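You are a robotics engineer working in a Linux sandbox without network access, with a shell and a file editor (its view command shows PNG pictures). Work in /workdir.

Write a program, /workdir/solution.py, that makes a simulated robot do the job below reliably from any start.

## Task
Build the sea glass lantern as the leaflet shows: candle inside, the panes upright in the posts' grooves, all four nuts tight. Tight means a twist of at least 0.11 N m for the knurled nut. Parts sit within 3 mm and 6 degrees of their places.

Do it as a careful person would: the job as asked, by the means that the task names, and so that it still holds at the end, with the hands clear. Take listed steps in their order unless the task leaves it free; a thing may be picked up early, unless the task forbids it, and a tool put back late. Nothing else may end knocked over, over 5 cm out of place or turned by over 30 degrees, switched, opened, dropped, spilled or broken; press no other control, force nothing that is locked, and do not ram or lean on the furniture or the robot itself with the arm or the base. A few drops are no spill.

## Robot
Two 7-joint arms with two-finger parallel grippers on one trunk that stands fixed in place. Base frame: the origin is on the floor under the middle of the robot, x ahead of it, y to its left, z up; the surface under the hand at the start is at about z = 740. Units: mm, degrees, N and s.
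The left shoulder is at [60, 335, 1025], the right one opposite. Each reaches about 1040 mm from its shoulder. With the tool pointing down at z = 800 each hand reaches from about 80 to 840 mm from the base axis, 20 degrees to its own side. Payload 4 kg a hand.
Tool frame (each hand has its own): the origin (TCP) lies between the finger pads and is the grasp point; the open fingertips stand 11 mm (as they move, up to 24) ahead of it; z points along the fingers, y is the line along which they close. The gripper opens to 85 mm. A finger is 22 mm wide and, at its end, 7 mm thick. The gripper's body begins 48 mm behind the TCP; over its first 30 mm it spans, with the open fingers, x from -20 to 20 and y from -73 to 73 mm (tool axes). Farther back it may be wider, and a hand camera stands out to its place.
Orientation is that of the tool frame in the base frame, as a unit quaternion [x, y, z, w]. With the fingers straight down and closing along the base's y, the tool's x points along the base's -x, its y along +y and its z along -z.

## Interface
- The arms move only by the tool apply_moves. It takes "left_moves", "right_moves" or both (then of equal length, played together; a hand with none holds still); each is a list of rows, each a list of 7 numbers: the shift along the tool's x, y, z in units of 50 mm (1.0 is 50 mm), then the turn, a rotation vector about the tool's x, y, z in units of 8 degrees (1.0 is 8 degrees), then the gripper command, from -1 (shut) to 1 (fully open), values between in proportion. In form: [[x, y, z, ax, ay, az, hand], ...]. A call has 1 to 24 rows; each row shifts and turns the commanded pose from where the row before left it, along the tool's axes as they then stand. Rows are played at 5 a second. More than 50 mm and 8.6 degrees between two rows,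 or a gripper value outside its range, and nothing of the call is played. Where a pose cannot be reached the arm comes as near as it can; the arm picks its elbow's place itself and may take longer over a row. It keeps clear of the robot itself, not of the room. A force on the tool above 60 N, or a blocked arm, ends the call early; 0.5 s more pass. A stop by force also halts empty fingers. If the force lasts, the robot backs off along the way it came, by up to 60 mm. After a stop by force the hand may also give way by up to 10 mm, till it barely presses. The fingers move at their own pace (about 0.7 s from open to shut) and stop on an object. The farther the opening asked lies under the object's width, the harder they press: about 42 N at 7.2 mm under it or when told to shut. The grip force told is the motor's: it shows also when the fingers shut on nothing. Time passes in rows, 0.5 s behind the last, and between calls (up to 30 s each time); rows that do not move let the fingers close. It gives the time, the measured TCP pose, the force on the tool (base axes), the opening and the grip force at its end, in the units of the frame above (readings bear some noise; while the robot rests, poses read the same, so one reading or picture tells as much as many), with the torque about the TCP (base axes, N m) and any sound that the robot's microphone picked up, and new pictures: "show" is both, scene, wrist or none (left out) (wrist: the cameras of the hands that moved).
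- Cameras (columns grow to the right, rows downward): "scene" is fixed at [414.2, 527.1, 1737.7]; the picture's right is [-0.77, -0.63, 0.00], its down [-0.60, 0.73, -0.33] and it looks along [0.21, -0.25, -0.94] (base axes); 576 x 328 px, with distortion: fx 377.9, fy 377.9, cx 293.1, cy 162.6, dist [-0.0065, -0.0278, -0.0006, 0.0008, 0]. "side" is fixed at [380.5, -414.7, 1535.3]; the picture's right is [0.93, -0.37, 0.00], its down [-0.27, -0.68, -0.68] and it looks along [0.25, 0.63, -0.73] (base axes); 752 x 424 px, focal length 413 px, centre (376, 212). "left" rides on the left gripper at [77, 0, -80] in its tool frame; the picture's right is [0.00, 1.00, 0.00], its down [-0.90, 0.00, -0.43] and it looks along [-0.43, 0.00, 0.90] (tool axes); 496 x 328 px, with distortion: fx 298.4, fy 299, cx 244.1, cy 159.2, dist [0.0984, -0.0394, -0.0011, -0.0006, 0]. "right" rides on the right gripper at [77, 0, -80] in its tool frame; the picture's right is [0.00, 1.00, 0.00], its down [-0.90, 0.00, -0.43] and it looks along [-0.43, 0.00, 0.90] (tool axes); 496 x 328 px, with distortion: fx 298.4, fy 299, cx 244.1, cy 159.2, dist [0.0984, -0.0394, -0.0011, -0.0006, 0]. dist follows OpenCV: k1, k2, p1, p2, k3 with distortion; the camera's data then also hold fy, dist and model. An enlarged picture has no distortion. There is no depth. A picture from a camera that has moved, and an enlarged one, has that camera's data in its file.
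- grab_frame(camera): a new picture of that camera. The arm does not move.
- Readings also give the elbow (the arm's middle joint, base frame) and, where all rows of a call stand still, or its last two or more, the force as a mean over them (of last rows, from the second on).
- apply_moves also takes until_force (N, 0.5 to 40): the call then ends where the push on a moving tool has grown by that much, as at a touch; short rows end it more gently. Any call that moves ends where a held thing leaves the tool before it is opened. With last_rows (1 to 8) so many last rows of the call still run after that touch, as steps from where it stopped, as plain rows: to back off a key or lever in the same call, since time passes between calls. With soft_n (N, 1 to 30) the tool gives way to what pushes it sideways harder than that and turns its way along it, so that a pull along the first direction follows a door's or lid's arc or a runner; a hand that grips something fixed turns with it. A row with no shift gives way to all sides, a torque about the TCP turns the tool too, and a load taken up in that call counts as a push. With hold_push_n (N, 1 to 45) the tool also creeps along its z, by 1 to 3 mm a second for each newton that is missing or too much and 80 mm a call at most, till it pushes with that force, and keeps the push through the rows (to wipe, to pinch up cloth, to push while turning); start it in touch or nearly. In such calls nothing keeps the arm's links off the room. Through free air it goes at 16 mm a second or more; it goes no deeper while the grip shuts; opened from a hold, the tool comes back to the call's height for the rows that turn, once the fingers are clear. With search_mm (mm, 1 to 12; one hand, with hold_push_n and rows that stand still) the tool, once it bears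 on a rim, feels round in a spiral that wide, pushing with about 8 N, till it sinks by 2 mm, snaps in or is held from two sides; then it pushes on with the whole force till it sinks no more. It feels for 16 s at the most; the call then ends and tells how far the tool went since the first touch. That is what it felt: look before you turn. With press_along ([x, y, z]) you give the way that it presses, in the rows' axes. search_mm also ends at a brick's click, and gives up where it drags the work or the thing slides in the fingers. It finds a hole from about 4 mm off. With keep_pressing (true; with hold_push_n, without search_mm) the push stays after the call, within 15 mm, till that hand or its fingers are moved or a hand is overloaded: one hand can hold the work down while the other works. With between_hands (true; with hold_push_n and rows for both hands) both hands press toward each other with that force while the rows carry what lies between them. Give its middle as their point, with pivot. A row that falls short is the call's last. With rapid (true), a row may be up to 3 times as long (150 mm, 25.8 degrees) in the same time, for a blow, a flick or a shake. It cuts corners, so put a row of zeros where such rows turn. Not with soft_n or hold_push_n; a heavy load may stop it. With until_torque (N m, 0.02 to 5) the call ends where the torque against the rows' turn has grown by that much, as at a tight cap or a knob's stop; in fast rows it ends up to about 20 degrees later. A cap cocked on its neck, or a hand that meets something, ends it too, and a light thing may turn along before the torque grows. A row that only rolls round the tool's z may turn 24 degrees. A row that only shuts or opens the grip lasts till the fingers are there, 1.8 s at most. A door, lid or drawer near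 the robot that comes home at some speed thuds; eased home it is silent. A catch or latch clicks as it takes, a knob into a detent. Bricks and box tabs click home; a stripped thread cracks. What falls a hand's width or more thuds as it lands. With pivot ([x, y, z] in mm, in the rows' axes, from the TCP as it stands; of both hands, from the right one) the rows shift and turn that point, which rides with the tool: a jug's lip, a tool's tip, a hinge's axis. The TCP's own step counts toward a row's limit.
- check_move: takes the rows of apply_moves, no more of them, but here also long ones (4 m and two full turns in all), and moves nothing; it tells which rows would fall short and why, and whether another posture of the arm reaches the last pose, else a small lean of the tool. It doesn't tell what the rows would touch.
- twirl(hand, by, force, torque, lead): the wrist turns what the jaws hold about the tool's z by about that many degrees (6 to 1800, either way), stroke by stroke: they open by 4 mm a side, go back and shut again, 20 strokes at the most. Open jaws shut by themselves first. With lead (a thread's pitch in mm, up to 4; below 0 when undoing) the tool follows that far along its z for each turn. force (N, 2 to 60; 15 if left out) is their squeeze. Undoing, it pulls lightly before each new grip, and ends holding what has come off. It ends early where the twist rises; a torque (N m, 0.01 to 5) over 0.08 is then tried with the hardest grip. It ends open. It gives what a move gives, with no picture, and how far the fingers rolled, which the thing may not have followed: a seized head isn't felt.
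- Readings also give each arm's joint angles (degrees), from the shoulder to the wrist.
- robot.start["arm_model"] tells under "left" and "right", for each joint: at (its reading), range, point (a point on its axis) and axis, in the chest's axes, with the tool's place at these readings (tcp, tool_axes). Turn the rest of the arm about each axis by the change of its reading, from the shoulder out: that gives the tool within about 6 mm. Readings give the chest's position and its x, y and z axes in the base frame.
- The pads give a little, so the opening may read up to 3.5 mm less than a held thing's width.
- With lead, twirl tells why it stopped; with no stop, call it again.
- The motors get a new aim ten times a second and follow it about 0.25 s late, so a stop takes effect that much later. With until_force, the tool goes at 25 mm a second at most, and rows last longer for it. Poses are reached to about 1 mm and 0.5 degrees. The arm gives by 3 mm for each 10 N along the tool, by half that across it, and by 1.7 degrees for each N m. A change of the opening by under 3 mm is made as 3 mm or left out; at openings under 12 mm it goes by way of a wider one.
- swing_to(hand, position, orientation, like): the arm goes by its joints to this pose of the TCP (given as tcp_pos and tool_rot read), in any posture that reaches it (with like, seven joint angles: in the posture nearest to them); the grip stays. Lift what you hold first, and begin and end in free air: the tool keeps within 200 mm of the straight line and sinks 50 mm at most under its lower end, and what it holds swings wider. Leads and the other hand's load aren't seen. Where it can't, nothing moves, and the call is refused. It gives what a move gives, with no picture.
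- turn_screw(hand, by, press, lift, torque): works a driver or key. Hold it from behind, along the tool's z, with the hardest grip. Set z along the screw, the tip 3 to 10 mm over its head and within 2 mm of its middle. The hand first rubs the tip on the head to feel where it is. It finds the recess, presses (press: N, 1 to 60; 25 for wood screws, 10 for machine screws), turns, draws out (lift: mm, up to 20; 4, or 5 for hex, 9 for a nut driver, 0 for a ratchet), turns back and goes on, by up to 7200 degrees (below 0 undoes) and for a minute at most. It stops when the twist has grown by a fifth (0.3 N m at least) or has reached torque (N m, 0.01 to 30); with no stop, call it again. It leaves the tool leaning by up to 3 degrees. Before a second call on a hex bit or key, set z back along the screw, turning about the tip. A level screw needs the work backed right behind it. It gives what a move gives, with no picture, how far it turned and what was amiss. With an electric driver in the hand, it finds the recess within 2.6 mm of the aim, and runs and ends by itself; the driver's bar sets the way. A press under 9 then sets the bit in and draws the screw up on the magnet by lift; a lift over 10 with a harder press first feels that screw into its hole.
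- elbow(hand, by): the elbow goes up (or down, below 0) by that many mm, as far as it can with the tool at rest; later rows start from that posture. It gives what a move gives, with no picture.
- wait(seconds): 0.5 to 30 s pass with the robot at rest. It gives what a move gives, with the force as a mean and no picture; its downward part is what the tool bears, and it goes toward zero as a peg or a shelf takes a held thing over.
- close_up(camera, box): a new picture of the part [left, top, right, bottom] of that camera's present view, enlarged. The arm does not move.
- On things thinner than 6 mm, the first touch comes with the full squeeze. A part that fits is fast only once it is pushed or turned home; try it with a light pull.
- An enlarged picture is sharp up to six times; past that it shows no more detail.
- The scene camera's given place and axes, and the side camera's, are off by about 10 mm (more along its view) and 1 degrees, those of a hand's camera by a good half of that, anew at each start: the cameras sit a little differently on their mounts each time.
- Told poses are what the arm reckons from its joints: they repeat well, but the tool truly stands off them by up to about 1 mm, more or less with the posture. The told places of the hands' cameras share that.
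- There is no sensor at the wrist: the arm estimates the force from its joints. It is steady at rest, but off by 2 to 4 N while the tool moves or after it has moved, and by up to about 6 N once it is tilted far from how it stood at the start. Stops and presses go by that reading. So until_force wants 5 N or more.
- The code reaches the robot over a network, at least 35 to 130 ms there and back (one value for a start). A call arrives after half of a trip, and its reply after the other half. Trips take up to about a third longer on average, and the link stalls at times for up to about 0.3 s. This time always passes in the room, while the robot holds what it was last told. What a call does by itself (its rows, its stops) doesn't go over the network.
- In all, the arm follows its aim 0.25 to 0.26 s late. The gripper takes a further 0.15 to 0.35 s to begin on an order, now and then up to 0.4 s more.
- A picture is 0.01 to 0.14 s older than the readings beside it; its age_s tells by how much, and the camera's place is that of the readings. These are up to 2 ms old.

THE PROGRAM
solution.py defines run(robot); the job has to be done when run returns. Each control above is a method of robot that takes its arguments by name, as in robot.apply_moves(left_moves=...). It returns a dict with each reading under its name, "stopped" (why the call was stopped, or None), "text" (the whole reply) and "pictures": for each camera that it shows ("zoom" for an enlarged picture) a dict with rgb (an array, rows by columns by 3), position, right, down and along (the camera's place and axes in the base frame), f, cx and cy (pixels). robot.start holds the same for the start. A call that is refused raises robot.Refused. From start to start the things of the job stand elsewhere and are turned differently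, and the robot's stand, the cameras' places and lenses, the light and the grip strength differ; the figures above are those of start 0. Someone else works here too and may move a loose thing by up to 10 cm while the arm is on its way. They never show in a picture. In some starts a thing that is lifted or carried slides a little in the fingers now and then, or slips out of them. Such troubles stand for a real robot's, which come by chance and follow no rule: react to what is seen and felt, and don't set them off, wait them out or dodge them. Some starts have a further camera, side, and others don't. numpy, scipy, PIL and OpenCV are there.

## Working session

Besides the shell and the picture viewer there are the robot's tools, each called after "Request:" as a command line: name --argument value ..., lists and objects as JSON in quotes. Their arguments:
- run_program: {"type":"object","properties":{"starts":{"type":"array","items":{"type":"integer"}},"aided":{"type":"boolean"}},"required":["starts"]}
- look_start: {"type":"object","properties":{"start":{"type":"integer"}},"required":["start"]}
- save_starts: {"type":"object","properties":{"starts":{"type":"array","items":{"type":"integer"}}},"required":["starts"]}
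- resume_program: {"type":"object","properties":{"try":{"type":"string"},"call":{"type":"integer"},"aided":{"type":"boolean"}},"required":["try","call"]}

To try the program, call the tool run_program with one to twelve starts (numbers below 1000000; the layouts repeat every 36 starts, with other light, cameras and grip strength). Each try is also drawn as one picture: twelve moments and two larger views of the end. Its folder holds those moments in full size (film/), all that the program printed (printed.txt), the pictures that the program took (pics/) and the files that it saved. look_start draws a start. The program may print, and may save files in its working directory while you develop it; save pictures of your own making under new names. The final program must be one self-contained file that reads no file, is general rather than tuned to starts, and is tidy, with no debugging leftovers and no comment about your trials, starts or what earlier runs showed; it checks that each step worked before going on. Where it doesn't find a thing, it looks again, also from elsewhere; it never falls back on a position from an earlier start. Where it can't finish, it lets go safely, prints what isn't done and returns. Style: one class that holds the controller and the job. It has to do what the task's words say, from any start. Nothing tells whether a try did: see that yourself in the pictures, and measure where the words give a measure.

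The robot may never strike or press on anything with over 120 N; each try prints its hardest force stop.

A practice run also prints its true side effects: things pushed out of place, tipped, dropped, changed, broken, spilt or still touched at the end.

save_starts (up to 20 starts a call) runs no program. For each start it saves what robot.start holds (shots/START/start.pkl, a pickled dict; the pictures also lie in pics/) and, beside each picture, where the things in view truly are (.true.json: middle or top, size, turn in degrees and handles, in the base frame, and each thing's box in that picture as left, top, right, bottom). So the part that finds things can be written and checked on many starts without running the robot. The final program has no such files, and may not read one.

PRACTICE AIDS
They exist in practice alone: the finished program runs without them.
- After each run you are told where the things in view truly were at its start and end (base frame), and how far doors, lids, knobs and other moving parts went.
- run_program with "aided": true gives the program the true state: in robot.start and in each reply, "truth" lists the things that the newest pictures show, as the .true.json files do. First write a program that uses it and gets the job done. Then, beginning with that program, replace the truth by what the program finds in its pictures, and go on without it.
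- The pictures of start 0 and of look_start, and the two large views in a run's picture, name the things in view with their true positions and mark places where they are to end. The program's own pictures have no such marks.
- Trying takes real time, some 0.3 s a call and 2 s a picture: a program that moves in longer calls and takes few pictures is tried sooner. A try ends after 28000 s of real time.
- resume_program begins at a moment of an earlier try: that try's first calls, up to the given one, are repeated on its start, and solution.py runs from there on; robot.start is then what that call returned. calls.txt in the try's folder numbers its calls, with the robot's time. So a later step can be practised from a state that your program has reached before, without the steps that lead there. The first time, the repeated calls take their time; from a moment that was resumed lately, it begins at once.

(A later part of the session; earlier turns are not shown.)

```bash
cd /workdir; sed -n 1,420p dev/p3_job.py
```

```text
from p2_parts import *


# ---------------------------------------------------------------- finding things in pictures

def glass_only(view):
    """A view with all but the blue and green things hidden."""
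    cool = (np.minimum(view.lab[..., 1], view.lab[..., 2]) < -22).astype(np.uint8)
    return Record(**{**vars(view), "grains": {}, "clear": view.clear * cv2.dilate(cool, np.ones((7, 7), np.uint8))})


def glass_colour(views, pose):
    """Whether the pane at a pose is blue or green; None if it is neither."""
    points = apply(pose, [(x, 0, 92) for x in range(-40, 41, 4)])
    pixels = [project(view, points)[0] for view in views]
    seen = np.vstack([sample(view.lab, where)[in_sight(view, where)] for view, where in zip(views, pixels)])
    _, red, yellow = np.median(seen, axis=0) if len(seen) else np.zeros(3)
    return None if min(red, yellow) > -15 else "blue" if yellow < red else "green"


def best_fit(views, shape, hits, freedom, reaches=(2.0, 1.2, 0.7, 0.5, 0.35), axes=None):
    """The best (score, pose) among the fits from some rough matches."""
    return max((fit(views, shape, pose, freedom, reaches, axes) for _, pose in hits),
               key=lambda hit: hit[0], default=(0.0, None))


def distinct(hits, count):
    """The best matches that stand apart."""
    kept = []
    for hit in sorted(hits, key=lambda hit: -hit[0]):
        if len(kept) < count and hit[0] > 0.1 and all(apart(hit[1], other[1]) > 15 for other in kept):
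            kept.append(hit)
    return kept


def middle_of(kind, pose):
    return apply(pose, kind.solids[0][:3])


def size_of(kind):
    return 2 * norm(kind.solids[0][3:6])


# ---------------------------------------------------------------- the controller and the job

class LanternBuilder:
    """Moves the robot, keeps track of the kit and builds the lantern. A step that fails raises RuntimeError."""

    def __init__(self, robot):
        self.robot = robot
        self.opening = WIDE_OPEN
        self.tool, self.width, self.readings = self.pose_in(robot.start, "left"), WIDE_OPEN, robot.start
        self.mount = self.board = self.held = None
        self.base = Record(kind=BASE, pose=None)
        self.loose, self.built, self.holders = [], [], []

    # ------------------------------------------------------------ moving

    @staticmethod
    def pose_in(reply, hand):
        pose = shift(*reply[hand + "_tcp_pos"])
        pose[:3, :3] = Rotation.from_quat(reply[hand + "_tool_rot"]).as_matrix()
        return pose

    def call(self, control, **arguments):
        reply = getattr(self.robot, control)(**arguments)
        self.tool, self.width, self.readings = self.pose_in(reply, "left"), reply["left_grip_width"], reply
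        if self.held and self.width < self.held.kind.width / 2:
            name, self.held = self.held.kind.name, None
            raise RuntimeError(f"the {name} has left the fingers")
        return reply

    def rows(self, here, poses, step):
        rows = []
        for pose in poses:
            start, way, spin = here, (pose - here)[:3, 3], turn_of(inv(here) @ pose)
            count = int(max(norm(way) / step, norm(spin) / 8)) + 1
            for share in np.arange(1, count + 1) / count:
                there = shift(*share * way) @ start @ turn(*share * spin)
                change, here = inv(here) @ there, there
                rows.append(np.r_[change[:3, 3] / 50, turn_of(change) / 8, 2 * self.opening / WIDE_OPEN - 1].tolist())
        return rows

    def follow(self, poses, step, **options):
        """Takes the tool through poses; tells whether it got to the end without being stopped."""
        rows = self.rows(self.tool, poses, step)
        return not any(self.call("apply_moves", left_moves=rows[first:first + 24], **options)["stopped"]
                       for first in range(0, len(rows), 24))

    def glide(self, *poses, step=40.0):
        """Takes the tool through poses in free air."""
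        if not self.follow(poses + poses[-1:], step):
            self.call("wait", seconds=1.0)
            raise RuntimeError("the arm was stopped on its way")
        if norm((self.tool - poses[-1])[:3, 3]) > 8 or norm(turn_of(inv(self.tool) @ poses[-1])) > 3:
            raise RuntimeError("the arm fell short of its aim")

    def press(self, height, step, force):
        """Lowers the tool gently to a height, or until it touches something."""
        self.follow([shift(z=height - self.tool[2, 3]) @ self.tool], step, until_force=force)

    def set_fingers(self, opening):
        self.opening = float(opening)
        self.follow([self.tool], 1.0)

    def aloft(self, tool):
        """A pose raised until the hand and its load clear everything on the table."""
        points = hand_points(WIDE_OPEN, 20)
        if self.held:
            points = np.vstack([points, apply(self.held.hold, corners_of(self.held.kind.solids[0]))])
        cruise = CRUISE if any(part.kind is ROOF for part in self.built) else CRUISE - 35
        return shift(z=max(cruise - apply(tool, points)[:, 2].min(), 0)) @ tool

    def travel(self, goal):
        """Goes up, across and down to a pose."""
        self.raise_elbow()
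        start, end, path = self.aloft(self.tool), self.aloft(goal), []
        for a, b in ((self.tool, start), (start, end), (end, goal)):
            turning = 4 * norm(turn_of(inv(a) @ blend(a, b, 0.25)))
            count = int(np.ceil(max(norm((b - a)[:3, 3]) / 36, turning / 7.2) - 0.01))
            leg = [blend(a, b, (i + 1) / count) for i in range(count)]
            path += [within_reach(self.aloft(pose) if a is start else pose) for pose in leg]
        if path:
            self.glide(*path)

    def get_ready(self):
        """Parks the right hand aside and puts the left arm in a posture with room to roll either way."""
        right = self.pose_in(self.robot.start, "right")
        self.call("apply_moves", right_moves=self.rows(right, [placed(right, (300, -560, 1080))], 40.0))
        self.unwind()

    def unwind(self):
        """Lifts the hand well clear and swings the arm into a posture with room to roll either way."""
        self.follow([within_reach(shift(z=rise) @ self.aloft(self.tool)) for rise in (0, 50)], 30.0)
        rest = shift(z=50) @ self.aloft(REST)
        self.call("swing_to", hand="left", position=rest[:3, 3].tolist(), like=[0, 20, 0, 90, 0, 60, 0],
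                  orientation=Rotation.from_matrix(rest[:3, :3]).as_quat().tolist())

    def raise_elbow(self):
        """Brings the elbow back on top if it has drifted aside, and the arm into its usual posture if it has left that."""
        joints = self.readings["left_joint angles"]
        if joints[1] < 0 or abs(joints[2]) > 95:
            self.unwind()
        elif abs((self.readings["left_elbow"] - SHOULDER) @ unit(np.cross(wrist_of(self.tool), (0, 0, 1)))) > 110:
            self.call("elbow", hand="left", by=200)

    def roll_to(self, angle, step=23.0, **options):
        """Rolls the upright tool to an angle clockwise from facing outward; tells whether it got there unstopped."""
        way = angle - wrap(heading(wrist_of(self.tool)) - heading(self.tool[:3, 0]))
        count = int(abs(way) / step) + 1
        row = [0, 0, 0, 0, 0, way / count / 8, 2 * self.opening / WIDE_OPEN - 1]
        return not self.call("apply_moves", left_moves=[row] * count, **options)["stopped"]

    # ------------------------------------------------------------ what stands where

    def ground(self, point):
        return BOARD_TOP if distance(BOARD.solids, apply(inv(self.board), (*point[:2], TABLE))) < 0 else TABLE

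    def lantern(self, *added):
        """The base with all that is on it, as one shape."""
        edges, solids = [BASE.edges], list(BASE.solids)
        for part in self.built + list(added):
            edges.append(moved_edges(part.seat, part.kind.edges[::1 if part.kind is ROOF else 3]))
            solids += [(*apply(part.seat, solid[:3]), *np.abs(part.seat[:3, :3]).round() @ solid[3:6], solid[6])
                       for solid in part.kind.solids]
        return make_shape(edges, solids, count=1, rests=spins(3, 180 if len(self.built) > 1 else 90))

    def crowding(self, tool, part):
        """How tight it is for the hand at a pose, with all but one part in its way; infinite where it would touch."""
        points = apply(tool, hand_points(part.kind.opening, part.kind.width))
        if min(points[:, 2].min() - TABLE, distance(BOARD.solids, apply(inv(self.board), points)).min()) < 0.2:
            return np.inf
        gap = self.clearance(points, part)
        return np.inf if gap < 2.5 else max(12 - gap, 0) / 3

    def clearance(self, points, *spared):
        """How far points keep from the board's edge, the leaflet behind it and the parts, but for some."""
        things = [(part.pose, part.kind.solids) for part in self.loose + [self.base] if all(part is not other for other in spared)]
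        things += [(self.base.pose @ part.seat, part.kind.solids) for part in self.built]
        things += [(pose, [block(36, 11.5, 0, HOLDER_HEIGHT)]) for pose in self.holders]
        things += [(shift(z=-9.5) @ self.board, BOARD.solids),
                   (self.board @ shift(185, 0, -12) @ turn(y=12), [block(40, 370, 0, 350, (40, 0))])]
        middle = points.mean(0)
        span = norm(points - middle, axis=1).max() + 100
        return min(distance(solids, apply(inv(pose), points)).min() for pose, solids in things
                   if distance(solids, apply(inv(pose), middle)) < span or solids is BOARD.solids)

    def plan(self, part, goals, entry):
        """The easiest way to take a part and to lower it, from `entry` above, to one of some poses; or None."""
        kind, best, least = part.kind, None, np.inf
        picks = []
        for (bother, hold), angle in product(kind.grips, kind.leans):
            lean = turn(x=angle)
            tool, up = part.pose @ lean @ hold, 36 * (part.pose @ lean if kind is PANE else np.eye(4))[:3, 2]
            picks.append((bother + abs(angle) / 2 + max(strain(tool), strain(shift(*up) @ tool)), lean, hold, up))
        for taking, lean, hold, up in sorted(picks, key=lambda pick: pick[0]):
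            if taking < least:
                taking += self.crowding(part.pose @ lean @ hold, part)
            for goal in goals if taking < least else []:
                cost = taking + max(strain(goal @ hold), strain(shift(z=entry + 8) @ goal @ hold))
                if cost < least:
                    cost += self.crowding(goal @ hold, part)
                if cost < least:
                    best, least = Record(cost=cost, grip=hold, lean=lean, up=up, goal=goal), cost - 0.1
        return best

    # ------------------------------------------------------------ looking

    def hiding(self, load):
        """The corners of what covers part of the hand camera's picture."""
        corners = [corners_of(np.add(solid, (0, 0, 0, 1, 0.5, 1, 0))) for solid in finger_blocks(self.width)[:8]]
        if load and self.held:
            corners += [apply(self.held.hold, corners_of(np.add(solid, (0, 0, 0, 2, 2, 2, 0))))
                        for solid in self.held.kind.solids]
        return [apply(self.tool, points) for points in corners]

    def picture(self, pixel=FRAME / 2, height=FRAME[1]):
        half = FRAME / 2 * np.clip(height / FRAME[1], 1 / 6, 1)
        middle = np.clip(pixel, half, FRAME - half)
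        box = np.round(np.r_[middle - half, middle + half]).astype(int).tolist()
        return self.robot.close_up(camera="left", box=box)["pictures"]["zoom"]

    def look(self, point=None, size=None, load=True):
        """The hand camera's whole view, or its enlarged view of so many mm round a point."""
        camera = self.tool @ self.mount
        if point is None:
            return make_view(self.picture(), camera, self.hiding(load))
        pixel, depth = project(Record(camera=camera, **vars(self.lens)), point)
        return make_view(self.picture(pixel, self.lens.f * size / max(depth, 1)), camera, self.hiding(load))

    def calibrate(self):
        """Finds how the camera truly sits on the hand, from how the open fingers show in it."""
        told = self.robot.start["pictures"]["left"]
        camera = shift(*told["position"])
        camera[:3, :3] = Rotation.from_matrix(np.c_[told["right"], told["down"], told["along"]]).as_matrix()
        rough = inv(self.pose_in(self.robot.start, "left")) @ camera
        self.lens = Record(f=told["f"], centre=np.array([told["cx"], told["cy"]]))
        for aside in (0, -120, 120):
            self.glide(placed(downward(0, 18), (530, 330 + aside, 1020)))
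            view = make_view(self.picture(), rough)
            hits = match(view, FINGERS, [shift(*rough[:3, 2] * depth) for depth in range(-24, 25, 2)], 30, normal=rough[:3, 2])
            _, pose = best_fit([view], FINGERS, hits[:3], (9, 9, 9, 0.3, 0.3, 0.3))
            pixels, depths = project(view, apply(pose, [(4, -46, -9), (4, 46, -9)]))
            views = [make_view(self.picture(pixel, 42 * view.f / depth), rough) for pixel, depth in zip(pixels, depths)]
            score, pose = fit(views, FINGERS, pose, (9, 9, 9, 3, 3, 3), (1.0, 0.6, 0.4, 0.3, 0.2, 0.2, 0.15))
            if score > 0.6 and norm(turn_of(pose)) < 3:
                self.mount = inv(pose) @ rough
                return
        raise RuntimeError("the hand camera doesn't show the fingers")

    def spot(self, views, kind):
        """The likeliest places of a kind of part in views from straight above, as (score, pose)."""
        found = []
        for view in views:
            under = shift(*on_plane(view, view.centre, np.array([0, 0, BOARD_TOP])))
            hits = match(glass_only(view) if kind is PANE else view, kind, [under @ rest for rest in kind.rests], count=kind.count + 2)
            for _, pose in distinct(hits, kind.count + 3):
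                if self.ground(pose[:3, 3]) == TABLE:
                    pose = placed(pose, on_plane(view, project(view, pose[:3, 3])[0], pose[:3, 3] - (0, 0, BOARD_TOP - TABLE)))
                hits = match(view, kind, [pose @ turn(z=angle) for angle in (-3, 0, 3)], 12)
                score, pose = best_fit([view], kind, hits[:1], (5, 5, 0, 0, 0, 5), (3, 2, 1))
                if score:
                    found.append((score * in_sight(view, seen_edges(view, kind, pose)[1]).mean() ** 0.5, pose))
        return distinct(found, 3 * kind.count + 2)

    def survey(self):
        """Looks the whole table over and notes where the board, the lantern and the loose parts are."""
        self.set_fingers(WIDE_OPEN)
        views = []
        for x, y, yaw in ((480, 500, -50), (690, 500, 0), (690, 220, 0), (660, -70, 0), (450, -70, 0), (470, 220, 50)):
            tool = downward(yaw, 25.5)
            self.travel(placed(tool, (x, y, TABLE + 400) - (tool @ self.mount)[:3, 3]))
            views.append(self.look())
        if self.board is None:
            hits = [match(view, BOARD, [shift(*view.camera[:2, 3], BOARD_TOP) @ turn(z=angle) for angle in range(-6, 7)])[0]
                    for view in views]
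            score, board = best_fit(views, BOARD, hits, (9, 9, 0, 0, 0, 3), (6, 3, 2, 1))
            if score < 0.4:
                raise RuntimeError("the board isn't to be seen")
            self.board = board
        hits = self.spot(views, self.lantern())
        if not hits or hits[0][0] < 0.3:
            raise RuntimeError("the base isn't to be seen")
        self.note_base(hits[0][1])
        self.loose = []
        for kind in (ROOF, PANE, POST, CANDLE, NUT):
            missing = kind.count - sum(part.kind is kind for part in self.built)
            for score, pose in self.spot(views, kind) if missing else []:
                part = Record(kind=kind, pose=pose, colour=glass_colour(views, pose) if kind is PANE else None)
                if missing and score > 0.3 and (kind is not PANE or part.colour) and self.stands_free(part):
                    if score > (0.7 if kind is NUT else 0.5) or self.examine(part):
                        self.loose.append(part)
                        missing -= 1
        self.holders = self.holders or [part.pose for part in self.loose if part.kind is PANE]

    def stands_free(self, part):
        middle = middle_of(part.kind, part.pose)
        return all(distance(other.kind.solids, apply(inv(other.pose), (*middle[:2], other.pose[2, 3] + 5))) > 8
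                   for other in self.loose + [self.base])

    def note_base(self, pose):
        """Notes the base's pose, by the quarter turn that keeps its label on the side where it was."""
        if self.base.pose is not None:
            pose = pose @ turn(z=90 * round(turn_of(inv(pose) @ self.base.pose)[2] / 90))
        self.base.pose = pose

    def viewpoints(self, part, span, slant):
        """Poses from which the camera sees a part from about so far off and so slanted: the best from each of three sides."""
        point, found = middle_of(part.kind, part.pose), []
        for yaw in heading(point - SHOULDER) + np.array([0, 70, -70]):
            options = []
            for pitch in (0, 12, 25, 38, 50):
                camera = downward(yaw, pitch) @ self.mount
                tool = within_reach(self.aloft(placed(downward(yaw, pitch), point - apply(camera, (0, 0, span)))))
                camera = tool @ self.mount
                sight = point - camera[:3, 3]
                hidden = self.clearance(point - np.linspace(0.08, 0.8, 40)[:, None] * sight, part) < 10
                off_middle, off_plumb = np.degrees(np.arccos(np.clip([unit(sight) @ camera[:3, 2], -unit(sight)[2]], -1, 1)))
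                options.append((strain(tool) + 9 * hidden + (off_middle / 10) ** 2 + ((off_plumb - slant) / (5 if part.kind is NUT else 10)) ** 2, tool))
            found.append(min(options, key=lambda option: option[0]))
        return [tool for cost, tool in sorted(found, key=lambda option: option[0]) if cost < np.inf]

    def examine(self, part):
        """Goes to look at a loose part closely, from a second side if need be; tells whether it is there."""
        for tool in self.viewpoints(part, 300 if part.kind is ROOF else 250, 25 if part.kind is NUT else 12)[:2]:
            self.travel(tool)
            if self.sight(part, afresh=True):
                return True
        return False

    def guesses(self, part):
        """The ways in which a part may rest where it was last seen."""
        kind, middle = part.kind, middle_of(part.kind, part.pose)
        if kind is not NUT:
            return [placed(rest, part.pose[:3, 3]) for rest in kind.rests]
        ways = [turn(), turn(y=180)] + [side @ turn(y=tilt) for side in spins(10) for tilt in (35, 90, 145)]
        poses = [placed(way, middle - middle_of(kind, way)) for way in ways]
        return [shift(z=self.ground(middle) - apply(pose, kind.edges[:, :3])[:, 2].min()) @ pose for pose in poses]

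    def sight(self, part, afresh=False):
        """Measures a loose part from where the hand is; tells whether it was seen."""
        kind = part.kind
        view = self.look(middle_of(kind, part.pose), size_of(kind) + (45 if afresh else 20))
        hits = match(view, kind, self.guesses(part) if afresh else [part.pose], 20, cell=0.4 if kind is NUT else 0.8)
        fits = []
        for _, pose in hits[:8 if kind is NUT else 3]:
            aslant = 0.1 < abs(pose[2, 2]) < 0.98
            freedom = (5, 5, 0.3 * (kind in (PANE, ROOF)), 3 * (kind is PANE), 3 * aslant, 5)
            pivot = pose[:3, 3] if kind is PANE else middle_of(kind, pose)
            fits.append(fit([view], kind, pose, freedom, axes=placed(turn(z=heading(pose[:3, 1]) - 90), pivot)))
        score, pose = max(fits, key=lambda hit: (hit[0] - 0.4) * len(seen_edges(view, kind, hit[1])[0]), default=(0.0, None))
        if score > 0.45:
            part.pose = pose
        return score > 0.45

    def sight_lantern(self, seat=np.eye(4)):
        """Measures the lantern from where the hand is, most closely at the rods by a seat; tells whether it was seen."""
        shape, view = self.lantern(), self.look()
        for angles, reach in (([0], 4), (range(-42, 43, 3), 130)):
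            hits = match(view, shape, [self.base.pose @ turn(z=angle) for angle in angles], reach, cell=1.2)
            hits = [match(view, shape, [pose], 10)[0] for _, pose in hits[:4]]
            score, pose = best_fit([view], shape, hits, (5, 5, 0.1, 0, 0, 3))
            if score > 0.4:
                break
        else:
            return False
        tips = apply(pose, np.c_[RODS, np.full(4, ROD_TOP - 3)][np.argsort(norm(RODS - seat[:2, 3], axis=1))])
        views = [self.look(tip, 36) for tip in tips[in_sight(view, project(view, tips)[0])][:2]]
        if views:
            spare = len(views) - 1
            score, closer = fit(views, ROD_TIPS, pose, (1, 1, 0.5 * spare, 0, 0, 0.5 * spare), (0.9, 0.6, 0.4, 0.3))
            pose = closer if score > 0.4 else pose
        self.base.pose = pose
        return True

    def sight_built(self, part):
        """Measures a part at its seat on the lantern from where the hand is; tells whether it was seen."""
        kind, top = part.kind, part.kind.solids[0][2] + part.kind.solids[0][5]
        shape = make_shape([moved_edges(part.seat, kind.edges)], self.lantern(part).solids)
        axes = shift(*apply(self.base.pose @ part.seat, (0, 0, top)))
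        view = self.look(axes[:3, 3], 3 * kind.solids[0][3] + 30)
        tilts = [turn()] + [turn(*way) for way in circle(2, 8) if kind is ROOF]
        guesses = [axes @ tilt @ turn(z=angle) @ inv(axes) @ self.base.pose for tilt in tilts
                   for angle in ((-7, 0, 7) if kind is POST else (0,))]
        freedom = (2, 2, 2, 2, 2, 5) if kind is ROOF else (2, 2, 0.3, 0.5, 0.5, 5 * (kind in (POST, PANE)))
        score, pose = best_fit([view], shape, match(view, shape, guesses, 3, cell=0.5)[:4], freedom, axes=axes)
        part.pose = (pose if score > 0.4 else self.base.pose) @ part.seat
        return score > 0.4

    def examine_built(self, part):
        """Measures how a part stands off its seat on the lantern, from elsewhere if need be."""
        if not self.sight_built(part):
            for tool in self.viewpoints(part, 280, 5):
                self.travel(tool)
                if self.sight_built(part):
                    break
            else:
                raise RuntimeError(f"the {part.kind.name} doesn't show in its place")
        return inv(self.base.pose @ part.seat) @ part.pose

    def examine_lantern(self):
        self.opening = WIDE_OPEN
        for tool in self.viewpoints(self.base, 340, 0):
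            self.travel(tool)
            if self.sight_lantern():
                return
        raise RuntimeError("the lantern isn't where it was")

    def read_label(self):
        """Turns the base's frame so that its red label lies on the -y side."""
        self.examine_lantern()
        strips = np.array([[(x, -y, 15) for x in range(-24, 25, 4)] for y in np.arange(72, 80, 0.25)])
        for closer in (False, True):
            redness = []
            for spin in spins(90):
                side = self.base.pose @ spin
                if closer:
                    self.travel(within_reach(shift(*apply(side, (0, -90, 0))[:2] - (self.tool @ self.mount)[:2, 3]) @ self.tool))
                view = self.look(apply(side, (0, -76, 12)), 80)
                redness.append(np.median(sample(view.lab, project(view, apply(side, strips))[0])[..., 1], axis=1).max())
```

```bash
cd /workdir; sed -n 421,900p dev/p3_job.py
```

```text
            if np.diff(np.sort(redness))[-1] > 10:
                self.base.pose = self.base.pose @ spins(90)[int(np.argmax(redness))]
                return
        raise RuntimeError("the base's label isn't to be seen")

    def gauge(self):
        """Measures how the held part sits in the fingers; gives how far it has slid down."""
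        part, pads = self.held, self.tool @ shift(z=fingertip(self.width) - 11)
        kind, pose = part.kind, self.tool @ part.hold
        pixels = project(Record(camera=self.tool @ self.mount, **vars(self.lens)), apply(pose, corners_of(kind.solids[0])))[0]
        low, high = np.clip([pixels.min(0) - 20, pixels.max(0) + 20], 0, FRAME)
        view = make_view(self.picture((low + high) / 2, ((high - low) / FRAME).max() * FRAME[1]),
                         self.tool @ self.mount, self.hiding(False))
        freedom = (3, 0.3, 3, 0.3, 3, 0 if kind is CANDLE else 0.5)
        score, found = fit([view], kind, pose, freedom, axes=pads)
        slid = [shift(z=-down) @ pads @ turn(y=angle) @ inv(pads) @ pose
                for down in range(-3, 28, 3) for angle in (range(-15, 16, 3) if down in (0, 6) else (-2, 0, 2))]
        other = best_fit([view], kind, match(view, kind, slid, 6, cell=0.5, normal=pads[:3, 2])[:3], freedom, axes=pads)
        if other[0] > score + 0.03:
            score, found = other
        if score < 0.3:
            raise RuntimeError(f"the {kind.name} doesn't show in the fingers")
        part.hold = inv(self.tool) @ found
        return pose[2, 3] - found[2, 3]

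    def lookout(self, tool, seat):
        """A pose near another, and turned alike, from which the rods by a seat show past the held part."""
        view, options = self.look(), []
        view.clear = cv2.erode(view.clear, np.ones((25, 25), np.uint8))
        tips = apply(self.base.pose, np.c_[RODS, np.full(4, ROD_TOP)])
        deck = apply(self.base.pose, skin(BASE.solids[:1], 40))
        worth = np.where(norm(RODS - seat[:2, 3], axis=1) < 60, 3.0, 1.0)
        level = turn(z=heading(tool[:3, 0]))
        for way in product((-160, -120, -90, -60, -30, 0, 30), (-150, -110, -70, -35, 0, 35, 70, 110, 150), (0, 40, 80)):
            option = within_reach(shift(*apply(level, way)) @ self.aloft(tool))
            view.camera = option @ self.mount
            shown = np.sort(worth * in_sight(view, project(view, tips)[0]))[-2:].sum()
            shown += 2 * in_sight(view, project(view, deck)[0]).mean()
            options.append((shown - norm((option - tool)[:3, 3]) / 120 - min(strain(option), 99) / 5, option))
        return max(options, key=lambda option: option[0])[1]

    # ------------------------------------------------------------ handling parts

    def grasp(self, part, plan):
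        """Closes the fingers on a part, after a last look at it from just above."""
        kind = part.kind
        self.opening = kind.opening
        aim = part.pose @ plan.lean @ plan.grip
        self.travel(within_reach(shift(z=60) @ aim))
        if not self.sight(part):
            raise RuntimeError(f"the {kind.name} isn't where it was")
        tool = part.pose @ plan.lean @ plan.grip
        if apart(tool, aim) > 8:
            raise RuntimeError(f"the {kind.name} has been moved")
        self.glide(shift(*plan.up) @ tool)
        self.reach_for(tool, kind)
        self.set_fingers(0)
        if abs(self.width - kind.width) > 3:
            raise RuntimeError(f"the fingers missed the {kind.name}")

    def reach_for(self, tool, kind):
        """Moves the open fingers gently round a part."""
        self.follow([tool], 5.0, until_force=8)
        if self.tool[2, 3] - tool[2, 3] > 4:
            raise RuntimeError(f"something is in the fingers' way at the {kind.name}")

    def take(self, part, plan):
        """Grips a part, lifts it a little and looks whether it is held well."""
        self.grasp(part, plan)
        part.pose = part.pose @ plan.lean
        part.hold = inv(self.tool) @ part.pose
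        part.hold = shift(y=-apply(part.hold, plan.grip[:3, 3])[1]) @ part.hold
        self.loose = [other for other in self.loose if other is not part]
        self.held = part
        self.glide(shift(*plan.up) @ self.tool, step=8.0)
        if self.gauge() > 12:
            raise RuntimeError(f"the {part.kind.name} has slid to the fingertips")

    def let_go(self):
        """Opens the fingers and draws them up off the part."""
        opening = self.held.kind.opening if self.held else min(self.width + 14, WIDE_OPEN)
        self.held = None
        self.set_fingers(opening)
        self.glide(within_reach(shift(z=35) @ self.tool), step=15.0)

    def lower(self, pose, entry):
        """Lowers the held part to a pose, into a place that begins `entry` above it; backs out if it lands too high."""
        goal = pose @ inv(self.held.hold)
        home = goal[2, 3]
        if apart(self.tool, goal) > 8:
            self.travel(within_reach(shift(z=entry + 12) @ goal))
        self.glide(shift(z=entry + 4) @ goal)
        self.press(home + max(entry - 12, -3), 1.5, 6)
        if 2 < self.tool[2, 3] - home < entry - 6:
            self.press(home + 6, 5.0, 12)
            self.press(home - 4, 1.5, 8)
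        if self.tool[2, 3] - home < np.clip(entry / 3.5, 2, 15):
            return True
        self.glide(shift(z=home + entry + 12 - self.tool[2, 3]) @ self.tool, step=10.0)
        return False

    def insert(self, seat):
        """Brings the held part to its seat on the lantern, feeling round for the way in if it lands on something."""
        part, entry = self.held, self.held.kind.entry
        for offsets in FEELING:
            self.travel(self.lookout(shift(z=entry) @ self.base.pose @ seat @ inv(part.hold), seat))
            self.gauge()
            if not self.sight_lantern(seat):
                raise RuntimeError("the lantern isn't where it was")
            if any(self.lower(shift(*offset) @ self.base.pose @ seat, entry) for offset in offsets):
                break
        else:
            raise RuntimeError(f"the {part.kind.name} doesn't go into its place")
        if part.kind is ROOF:
            self.follow([shift(*offset, -1.5) @ self.tool for offset in [*circle(1.2, 8), (0, 0)]], 5.0)
        self.let_go()

    def set_down(self, pose):
        """Puts the held part down on the table, on the board or into its holder."""
        part = self.held
        entry = HOLDER_HEIGHT if part.kind is PANE else 3
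        for offsets in FEELING:
            if any(self.lower(shift(*offset) @ pose, entry) for offset in offsets):
                break
            with suppress(RuntimeError):
                self.gauge()
        else:
            self.press(self.tool[2, 3] - entry - 15, 1.5, 6)
        self.let_go()
        part.pose = pose
        self.loose.append(part)

    def free_spots(self, part):
        """Level places within easy reach, the roomiest and nearest first."""
        found = []
        for x, y in product(range(400, 700, 40), range(-100, 620, 40)):
            rim_gap = abs(distance([block(170, 370, -999, 999)], apply(inv(self.board), (x, y, TABLE))))
            if rim_gap > part.kind.solids[0][3] + 20 and 430 < norm((x, y) - SHOULDER[:2]) < 640:
                room = min(self.clearance(np.array([(x, y, BOARD_TOP + 150.0)]), part),
                           *[norm(other.pose[:2, 3] - (x, y)) - norm(other.kind.solids[0][3:5]) for other in self.loose + [self.base] if other is not part])
                found.append((min(room, 110) - norm(part.pose[:2, 3] - (x, y)) / 20, shift(x, y, self.ground((x, y)))))
        return [pose for _, pose in sorted(found, key=lambda spot: -spot[0])]

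    def shift_over(self, part):
        """Sets a part down nearer, and more upright if it can, as a step toward a grip that will do for mounting it."""
        ways = [part.kind.alike]
        if part.kind is NUT:
            ways.append([side @ shift(z=11.15) @ turn(y=90) @ shift(z=-7.5) @ spin for side in NUT.alike for spin in NUT.alike])
            ways.append([shift(z=12) @ turn(y=180) @ spin for spin in NUT.alike])
        for rests, spot in product(ways, self.free_spots(part)[:9:2] if part.kind is not PANE else []):
            plan = self.plan(part, [spot @ rest for rest in rests], 10)
            if plan:
                self.take(part, plan)
                self.set_down(plan.goal)
                return
        raise RuntimeError(f"there is no way to grip the {part.kind.name}")

    # ------------------------------------------------------------ the job

    def draw_base_near(self):
        """Slides the base toward the robot by its ring, if the arm can't work all round it where it stands."""
        for _ in range(3):
            if norm(self.base.pose[:2, 3] - SHOULDER[:2]) < EASY_REACH + 15:
                return
            slide, in_the_way = self.slide_for_base()
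            if norm(slide[:3, 3]) < 5:
                return
            for nut in in_the_way:
                self.examine(nut)
                self.shift_over(nut)
            plan = self.plan(self.base, [slide @ self.base.pose], 0)
            if not plan:
                raise RuntimeError("the base is out of reach")
            self.grasp(self.base, plan)
            self.follow([slide @ self.tool], 5.0, until_force=20)
            self.base.pose = slide @ self.base.pose
            self.let_go()
            self.examine_lantern()

    def slide_for_base(self):
        """The shortest slide that brings the base within easy reach, and the nuts that lie in its way."""
        base, nuts, options = self.base, [part for part in self.loose if part.kind is NUT], []
        outline = apply(base.pose, rim(oblong(77, 77), 15, 1, 6)[:, :3])
        margin = min(self.clearance(outline, base, *nuts) - 1, 8)
        for length, way in product(range(0, 130, 8), circle(1, 36)):
            path = np.linspace(0.2, 1, 5)[:, None] * (*length * way, 0)
            excess = norm((base.pose[:3, 3] + path[-1] - SHOULDER)[:2]) - EASY_REACH
            if length == 0 or way @ (SHOULDER[:2] - base.pose[:2, 3]) > 0:
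                gap = self.clearance((outline + path[:, None]).reshape(-1, 3), base, *nuts)
                near = [nut for nut in nuts if distance(BASE.solids, apply(inv(base.pose), nut.pose[:3, 3] - path)).min() < 30]
                if gap > margin:
                    options.append((6 * max(excess, 0) + length + 50 * len(near) - min(gap, 20), shift(*path[-1]), near))
        return min(options, key=lambda option: option[0])[1:]

    def mount_part(self, kind, seats, colour=None):
        """Takes the farthest loose part of a kind to one of some seats on the lantern that is still free."""
        seats = [seat for seat in seats if all(part.kind is not kind or apart(part.seat, seat) > 1 for part in self.built)]
        choice = [part for part in self.loose if part.kind is kind and part.colour == colour]
        if not choice:
            raise RuntimeError(f"no loose {kind.name} is to be seen")
        part = max(choice, key=lambda part: norm(part.pose[:2, 3] - SHOULDER[:2]))
        for _ in range(5):
            if not self.examine(part):
                raise RuntimeError(f"the {kind.name} isn't where it was")
            plan = self.plan(part, [self.base.pose @ seat @ spin for seat in seats for spin in kind.alike], kind.entry)
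            if plan:
                break
            self.shift_over(part)
        else:
            raise RuntimeError(f"the {kind.name} doesn't come to lie so that it can be mounted")
        part.seat = inv(self.base.pose) @ plan.goal
        for _ in range(3):
            self.take(part, plan)
            try:
                self.insert(part.seat)
            except RuntimeError:
                if self.held or apart(self.tool, self.base.pose @ part.seat) > 30:
                    raise
                self.let_go()
            off = self.examine_built(part)
            if norm((middle_of(kind, off) - middle_of(kind, turn()))[:2]) < 3.2 and (kind is not ROOF or tilt_of(off) < 1):
                self.built.append(part)
                return
            plan.lean, plan.up = turn(), (0, 0, 36)
        raise RuntimeError(f"the {kind.name} doesn't sit right")

    def square_posts(self):
        """Looks whether the panes have twisted any post, and pushes that straight against its rod."""
        for _ in range(4):
            self.examine_lantern()
            twisted = [part for part in self.built if part.kind is POST and abs(turn_of(self.examine_built(part))[2]) > 3]
            if not twisted:
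                return
            self.opening = 10.0
            for post in twisted:
                faces = [shift(*post.seat[:2, 3], 106 + fingertip(10)) @ spin @ shift(x=20) for spin in spins(90)]
                face, tool = min(((self.base.pose @ face, self.base.pose @ face @ downward(yaw))
                                  for face in faces for yaw in (0, 180) if np.abs(face[:2, 3]).max() > 60),
                                 key=lambda option: strain(option[1]))
                ready = shift(*8 * face[:3, 0]) @ tool
                self.travel(shift(z=25) @ ready)
                self.glide(ready, step=10.0)
                self.follow([tool, tool], 1.5, until_force=6)
                self.glide(ready, shift(z=40) @ ready, step=10.0)

    def sight_nut(self, part):
        """Measures a nut on its rod from two sides; notes its height there and gives its pose."""
        top, views = apply(self.base.pose, (*part.seat[:2, 3], ROD_TOP)), []
        self.opening = 50.0
        for yaw in (40, -40):
            self.travel(within_reach(placed(downward(heading(top - SHOULDER) + yaw), top + (0, 0, 82))))
            views.append(self.look(top, 50))
        guesses = [shift(*top - (0, 0, depth)) for depth in (12, 8, 4)]
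        hits = match(views[0], NUT, guesses, 12, cell=0.4)
        score, pose = best_fit(views, NUT, hits, (3, 3, 5, 2, 2, 0), (3, 2, 1.2, 0.7, 0.5))
        if score < 0.45:
            raise RuntimeError("the nut doesn't show on its rod")
        part.seat[2, 3] = pose[2, 3] - self.base.pose[2, 3]
        return pose

    def stroke(self, angle, step):
        """Takes a new hold of the nut between the fingers and turns it on; tells whether the twist stopped it."""
        self.set_fingers(32)
        self.roll_to(-angle / 2)
        self.set_fingers(0)
        if abs(self.width - NUT.width) > 3:
            raise RuntimeError("the fingers missed the nut on its rod")
        return not self.roll_to(angle / 2, step, until_torque=TWIST)

    def tighten(self, part):
        """Runs a nut down its rod, fast and then slowly, till it resists twice in a row or the pads slip round it."""
        nut = self.sight_nut(part)
        for _ in range(3):
            tool = placed(downward(heading(nut[:3, 3] - SHOULDER)), nut[:3, 3])
            tool[2, 3] = self.base.pose[2, 3] + NUT_LOOSE + fingertip(NUT.width)
            self.opening = 32.0
            self.glide(shift(z=20) @ tool)
            self.reach_for(tool, NUT)
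            for _ in range(int((part.seat[2, 3] - NUT_HOME - 0.5) / THREAD_PITCH * 360 / 315)):
                if self.stroke(315, 23.0):
                    break
            for _ in range(8):
                if self.stroke(180, 7.6) and self.stroke(45, 4.0):
                    break
            self.let_go()
            self.roll_to(0)
            nut = self.sight_nut(part)
            if part.seat[2, 3] < NUT_HOME + 1.2:
                return
        raise RuntimeError("the nut doesn't run down to the roof")

    def empty_hand(self):
        if self.held:
            self.set_down(self.held.pose)
        elif self.opening == 0:
            self.let_go()
        self.travel(within_reach(self.aloft(self.tool)))

    def recover(self):
        """After a failed step: puts down what is held, lifts the hand clear and looks the table over again."""
        self.empty_hand()
        self.survey()

    def attempt(self, step, *arguments):
        """Does a step, and after a failure recovers and does it again, a few times."""
        for failures in range(5):
            try:
                if failures:
                    self.recover()
                return step(*arguments)
            except (RuntimeError, self.robot.Refused) as trouble:
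                if failures == 4:
                    raise
                print(f"Trying again: {trouble}.")

    def build(self):
        self.get_ready()
        self.calibrate()
        self.survey()
        self.attempt(self.read_label)
        self.attempt(self.draw_base_near)
        self.assemble()

    def assemble(self):
        for kind, seats, colour in LEAFLET[len(self.built):]:
            if kind is ROOF:
                self.attempt(self.square_posts)
            self.attempt(self.mount_part, kind, seats, colour)
            if kind is NUT:
                self.attempt(self.tighten, self.built[-1])


def run(robot):
    try:
        LanternBuilder(robot).build()
    except (RuntimeError, robot.Refused) as trouble:
        print(f"Not done: {trouble}.")
```

```bash
cd /workdir; cat dev/hooks.py; cat dev/build.py; cat dev/x_notight.py; cat dev/mkres.py; cat dev/ed.py; cat dev/lg.sh; cat dev/fv.py; ls runs | tail -30; nproc; free -g
```

```text
# ======== DEV HOOKS
import pickle as _pk, time as _tm, traceback as _tb
np.set_printoptions(precision=2, suppress=True, linewidth=200)
_S = Record(n=0, log=None, clock=0, t0=_tm.time(), truth=[], fits=[], depth=0)
def _log(*a):
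    if _S.log is None: _S.log = open('log.txt', 'w')
    print('%6.1f' % _S.clock + ' ' * _S.depth, *a, file=_S.log, flush=True)
def _ps(P): return 'None' if P is None else '%s y%.1f t%.1f' % (P[:3, 3], heading(P[:3, 0]), tilt_of(P))
_mv, _fit = make_view, fit
def make_view(picture, camera, hiding=()):
    v = _mv(picture, camera, hiding); _S.n += 1; v.n = _S.n
    _pk.dump(dict(n=_S.pic, f=picture['f'], cx=picture['cx'], cy=picture['cy'], camera=camera, hiding=list(hiding), tool=_S.me.tool, width=_S.me.width), open('v%03d.pk' % _S.n, 'wb'))
    return v
def fit(views, shape, pose, *a, **k):
    s, P = _fit(views, shape, pose, *a, **k); _S.fits.append(([v.n for v in views], shape, s, P, pose)); return s, P
class _Robot:
    def __init__(s, r): s.r = r; s.start = r.start; s.Refused = r.Refused; _S.pic = 0; _S.calls = 0
    def __getattr__(s, name):
        def f(**k):
            r = getattr(s.r, name)(**k); _S.clock = r.get('clock', _S.clock); _S.calls += 1
            if name == 'close_up':
                _S.pic += 1; _S.truth = r.get('truth') or []
            if 'left_tcp_pos' in r:
                txt = ' | '.join(l.replace('the force on the tool changed by as much as was asked', 'TOUCH') for l in r['text'].split('\n') if not l.startswith(('left_', 'right_', 'clock', 'chest', 'left joints', 'right joints')))
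                _log('.%d' % _S.calls, name[:5], len(k.get('left_moves', [])), {a: b for a, b in k.items() if a in ('until_force', 'until_torque', 'torque')} or '', np.array(r['left_tcp_pos']), 'F', r['left_contact_force'], 'T', r['left_ft_torque'], 'w', r['left_grip_width'], r['left_grasp_force'], np.round(r['left_joint angles']).astype(int).tolist(), txt)
            return r
        return f
def _wrap(name):
    fn = getattr(LanternBuilder, name)
    def g(self, *a, **k):
        _S.me = self; n0 = len(_S.fits); part = a[0] if a and hasattr(a[0], 'kind') else self.held
        before = part.hold.copy() if name == 'gauge' else self.base.pose if name == 'sight_lantern' else None
        if name in ('mount_part', 'tighten'):
            _pk.dump({k: v for k, v in vars(self).items() if k != 'robot'}, open('state%d.pk' % _S.calls, 'wb'))
        if name not in _QUIET: _log('>', name, part.kind.name if part else getattr(a[0], 'name', '') if a else '', 'rt%.0f' % (_tm.time() - _S.t0))
        _S.depth += 1; r = None
        try:
            r = fn(self, *a, **k); return r
        except RuntimeError as e:
            _log('!!', name, e); raise
        finally:
            _S.depth -= 1
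            best = {}
            for vs, shape, s, P, P0 in _S.fits[n0:]:
                key = (tuple(vs), id(shape))
                if key not in best or s > best[key][2]: best[key] = (vs, shape, s, P, P0)
            del _S.fits[n0:]
            if name not in ('survey',):
                for vs, shape, s, P, P0 in best.values():
                    nm = getattr(shape, 'name', '?'); T = [t for t in _S.truth if (nm if nm != '?' else 'base') in t['name']]
                    T = min(T, key=lambda t: norm(np.array(t['centre'][:2]) - P[:2, 3])) if T else None
                    if name != 'sight_built' or s < 0.6: _log('=', name, nm, 'v', vs, '%.2f' % s, _ps(P), *(('TRUE', T['centre'][:2], T['foot_top_z'][0], T.get('yaw'), T.get('tilt')) if T else ()))
                    _pk.dump((vs, shape.edges.astype(np.float32), shape.solids, s, P, P0, name, nm), open('fits.pk', 'ab'))
            if name == 'survey':
                _log('= base', _ps(self.base.pose))
                for p in self.loose: _log('= loose', p.kind.name, p.colour, _ps(p.pose))
            if name == 'plan': _log('= plan', r and ('%.1f' % r.cost, 'pick', _ps(part.pose @ r.lean @ r.grip), 'place', _ps(r.goal @ r.grip), 'lean', turn_of(r.lean)[0].round()))
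            if name == 'gauge':
                c = apply(inv(before), (0, 0, 13)); _log('= slid', part.kind.name, apply(part.hold, c) - (0, 0, 13), turn_of(part.hold @ inv(before)), 'foot', (part.hold - before)[:3, 3])
            if name == 'sight_built':
                c = (self.base.pose @ part.seat)[:2, 3]; T = [t for t in _S.truth if part.kind.name in t['name'] and norm(t['centre'][:2] - c) < 20]; b = [t['yaw'] for t in _S.truth if 'base' in t['name']]
                _log('= off', part.kind.name, r, middle_of(part.kind, inv(self.base.pose @ part.seat) @ part.pose)[:2], turn_of(inv(self.base.pose @ part.seat) @ part.pose), 'TRUE', [(t['foot_top_z'][0], wrap(t['yaw'] - b[0], 90), t['tilt']) for t in T if b])
            if name == 'sight_lantern': _log('= moved', (self.base.pose - before)[:3, 3], '%.2f' % turn_of(self.base.pose @ inv(before))[2], r)
    setattr(LanternBuilder, name, g)
_QUIET = ('sight', 'gauge', 'plan', 'sight_lantern', 'sight_nut', 'sight_built')
for _n in 'calibrate survey examine sight sight_lantern read_label gauge plan take insert set_down shift_over draw_base_near mount_part sight_nut tighten recover is_seated sight_built square_posts'.split():
    if hasattr(LanternBuilder, _n): _wrap(_n)
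_run = run
def run(robot):
    try: _run(_Robot(robot))
    except Exception: print(_tb.format_exc()[-1500:])
    print('clock', _S.clock, 'real %.0f' % (_tm.time() - _S.t0), 'pics', _S.n)
import sys
parts=[open(f'/workdir/dev/{n}.py').read() for n in ('p1_core','p2_parts','p3_job')]
src=parts[0]+''.join(p.split('\n',1)[1] for p in parts[1:])
for extra in sys.argv[1:]: src+=open(f'/workdir/dev/{extra}.py').read()
open('/workdir/solution.py','w').write(src); compile(src,'solution.py','exec'); print(len(src.split('\n')),'lines')

def _nt(self, part):
    self.sight_nut(part); print('nut at %.1f' % part.seat[2, 3], end='; ')
LanternBuilder.tighten = _nt
import sys
open('/workdir/dev/x_resume.py','w').write('''
def _resume(self):
    st = _pk.load(open('/workdir/runs/%s/state%s.pk', 'rb'))
    K = {k.name: k for k in (BASE, CANDLE, POST, PANE, ROOF, NUT)}
    for p in st['loose'] + st['built'] + [st['base']]: p.kind = K[p.kind.name]
    vars(self).update(st); _S.me = self
    self.assemble()
LanternBuilder.build = _resume
'''%(sys.argv[1],sys.argv[2]))
import re
def sub(f,old,new):
    p=f'/workdir/dev/{f}.py'; s=open(p).read(); assert s.count(old)==1,(s.count(old),old); open(p,'w').write(s.replace(old,new))
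def put(f,text,after=None):
    """replace (or add after another) a def by name"""
    p=f'/workdir/dev/{f}.py'; s=open(p).read(); text=text.strip('\n')+'\n'
    ind,name=re.match(r'( *)def (\w+)',text).groups()
    def span(n):
        m=re.search(r'^%sdef %s\(.*\n(?:(?:%s +.*|)\n)*'%(ind,n,ind),s,re.M)
        return m and (m.start(),m.start()+len(m.group().rstrip('\n'))+1)
    if span(name): a,b=span(name); s=s[:a]+text+s[b:]
    else: a,b=span(after); s=s[:b]+('\n' if ind else '\n\n')+text+s[b:]
    open(p,'w').write(s)
def drop(f,name,ind='    '):
    p=f'/workdir/dev/{f}.py'; s=open(p).read()
    m=re.search(r'^%sdef %s\(.*\n(?:(?:%s +.*|)\n)*'%(ind,name,ind),s,re.M); open(p,'w').write(s[:m.start()]+s[m.end():])
A,B,C='p1_core','p2_parts','p3_job'
#!/bin/bash
# lg.sh RUN from to
sed -n "$2,$3p" /workdir/runs/$1/log.txt | sed 's/; the commanded.*//; s/ T \[[^]]*\]//; s/np.float64//; s/stopped in row/row/; s/ (left hand)//; s/  */ /g; s/\[-\?[0-9]*\(, -\?[0-9]*\)\{6\}\]//; s/until_force/uf/' | cut -c1-${4:-170}
"""fv.py RUN [cols width] v1 v2 ... : views with their fits drawn"""
import sys; sys.path.insert(0,'/workdir/dev')
from vt import *
from p3_job import *
def rundir(r):
    return sorted(glob.glob('/workdir/runs/%s*'%r))[0] if '_' not in r or not glob.glob('/workdir/runs/'+r) else '/workdir/runs/'+r
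def getview(d,n):
    m=load('%s/v%03d.pk'%(d,n)); f=sorted(glob.glob(d+'/pics/*_zoom.png'),key=lambda s:int(s.split('/')[-1].split('_')[0]))[m['n']-1]
    rgb=cv2.imread(f)[...,::-1]; v=make_view(dict(rgb=rgb,f=m['f'],cx=m['cx'],cy=m['cy']),m['camera'],m['hiding']); v.rgb=rgb; v.tool=m['tool']; v.width=m['width']; v.n=n; return v
def getfits(d):
    out=[]
    with open(d+'/fits.pk','rb') as f:
        while True:
            try: out.append(pickle.load(f))
            except EOFError: return out
if __name__=='__main__':
    d=rundir(sys.argv[1]); cols,w=int(sys.argv[2]),int(sys.argv[3]); F=getfits(d); ims=[]; names=[]
    for a in sys.argv[4:]:
        n=int(a.rstrip('r')); v=getview(d,n); mine=[f for f in F if n in f[0]] if a[-1]!='r' else []
        ims.append(draw(v,[(Record(edges=f[1].astype(float),solids=f[2]),f[4]) for f in mine],2,v.rgb.copy())); names.append('%d '%n+' '.join('%s %.2f'%(f[7],f[3]) for f in mine))
    mont(ims,cols,w,names=names)
015_start36
016_start45
016_start47
016_start49
016_start58
017_start107
017_start41
017_start42
017_start48
017_start60
017_start81
017_start94
017_start98
018_start94
019_start94
020_start41
021_start41
022_start41
023_start94
024_start94
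025_start100
025_start101
025_start102
025_start103
025_start104
025_start107
025_start42
025_start60
025_start81
025_start94
2
               total        used        free      shared  buff/cache   available
Mem:               3           0           3           0           0           3
Swap:              0           0           0
```

```bash
cd /workdir; for s in 107 81 104; do echo == $s; cat runs/025_start$s/printed.txt | head -12; grep -n "= loose" runs/025_start$s/log.txt | head -14 | cut -c1-90; done; python3 dev/fv.py 025_start107 3 496 4r 5r 6r 7r 8r 9r
```

```text
== 107
Trying again: no loose post is to be seen.
Trying again: no loose post is to be seen.
Trying again: no loose post is to be seen.
Trying again: no loose post is to be seen.
Not done: no loose post is to be seen.
clock 372.7 real 436 pics 81
20:  54.9 = loose roof None [765.84 -61.73 764.  ] y89.8 t0.0
21:  54.9 = loose pane green [661.86 493.53 752.  ] y90.0 t0.0
22:  54.9 = loose pane blue [731.72 493.63 752.  ] y89.8 t0.0
23:  54.9 = loose pane blue [591.63 493.64 752.  ] y89.8 t0.0
24:  54.9 = loose pane green [801.84 493.22 752.  ] y90.1 t0.0
25:  54.9 = loose post None [731.96 358.62 752.  ] y0.1 t0.0
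26:  54.9 = loose post None [801.95 358.46 752.  ] y-0.8 t0.0
27:  54.9 = loose post None [661.04 358.46 752.  ] y-0.1 t0.0
28:  54.9 = loose candle None [786.57 264.01 752.  ] y-1.9 t0.0
29:  54.9 = loose nut None [560.15 -25.45 752.  ] y3.7 t0.0
30:  54.9 = loose nut None [ 570.2  -122.05  752.  ] y-0.3 t0.0
31:  54.9 = loose nut None [ 645.89 -240.97  740.  ] y3.7 t0.0
32:  54.9 = loose nut None [519.19  18.39 751.3 ] y166.2 t90.0
170: 223.3  = loose roof None [765.79 -61.49 764.  ] y89.9 t0.0
== 81
Trying again: no loose post is to be seen.
Trying again: no loose post is to be seen.
Trying again: no loose post is to be seen.
Trying again: no loose post is to be seen.
Not done: no loose post is to be seen.
clock 370.6 real 480 pics 83
17:  31.4 = loose roof None [765.8  -60.85 764.  ] y89.9 t0.0
18:  31.4 = loose pane green [660.87 493.71 752.  ] y90.0 t0.0
19:  31.4 = loose pane blue [731.9  494.16 752.  ] y89.9 t0.0
20:  31.4 = loose pane green [802.01 494.07 752.  ] y90.0 t0.0
21:  31.4 = loose pane blue [590.75 493.84 752.  ] y89.9 t0.0
22:  31.4 = loose post None [660.97 359.46 752.  ] y-0.3 t0.0
23:  31.4 = loose post None [731.32 359.48 752.  ] y-0.0 t0.0
24:  31.4 = loose post None [801.29 359.32 752.  ] y-0.6 t0.0
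25:  31.4 = loose candle None [800.09 119.45 752.  ] y1.2 t0.0
26:  31.4 = loose nut None [561.56 184.67 752.  ] y0.3 t0.0
27:  31.4 = loose nut None [491.38 156.6  740.  ] y-0.2 t0.0
28:  31.4 = loose nut None [ 550.96 -139.09  752.  ] y3.3 t0.0
29:  31.4 = loose nut None [486.98 257.99 740.  ] y-3.1 t0.0
196: 230.9  = loose roof None [765.68 -60.38 764.  ] y89.9 t0.0
== 104
Trying again: no loose pane is to be seen.
Trying again: the roof doesn't sit right.
Trying again: the base isn't to be seen.
Trying again: the base isn't to be seen.
Trying again: the base isn't to be seen.
Not done: the base isn't to be seen.
clock 571.4 real 668 pics 159
17:  29.9 = loose roof None [715.66  39.29 764.  ] y90.0 t0.0
18:  29.9 = loose pane blue [680.47 594.02 752.  ] y89.9 t0.0
19:  29.9 = loose pane green [750.77 594.11 752.  ] y90.0 t0.0
20:  29.9 = loose pane green [610.94 594.19 752.  ] y90.1 t0.0
21:  29.9 = loose post None [611.05 458.66 752.  ] y-0.4 t0.0
22:  29.9 = loose post None [540.95 458.62 752.  ] y0.1 t0.0
23:  29.9 = loose post None [680.53 458.87 752.  ] y-0.3 t0.0
24:  29.9 = loose post None [750.92 458.61 752.  ] y0.5 t0.0
25:  29.9 = loose candle None [748.62 190.37 752.  ] y3.3 t0.0
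26:  29.9 = loose nut None [520.99 194.36 752.  ] y0.8 t0.0
27:  29.9 = loose nut None [516.88 244.38 752.  ] y-2.6 t0.0
28:  29.9 = loose nut None [549.15 -45.92 752.  ] y0.0 t0.0
29:  29.9 = loose nut None [483.84 -12.95 752.  ] y0.2 t0.0
280: 314.0  = loose roof None [716.07  39.71 764.  ] y89.9 t0.0
```

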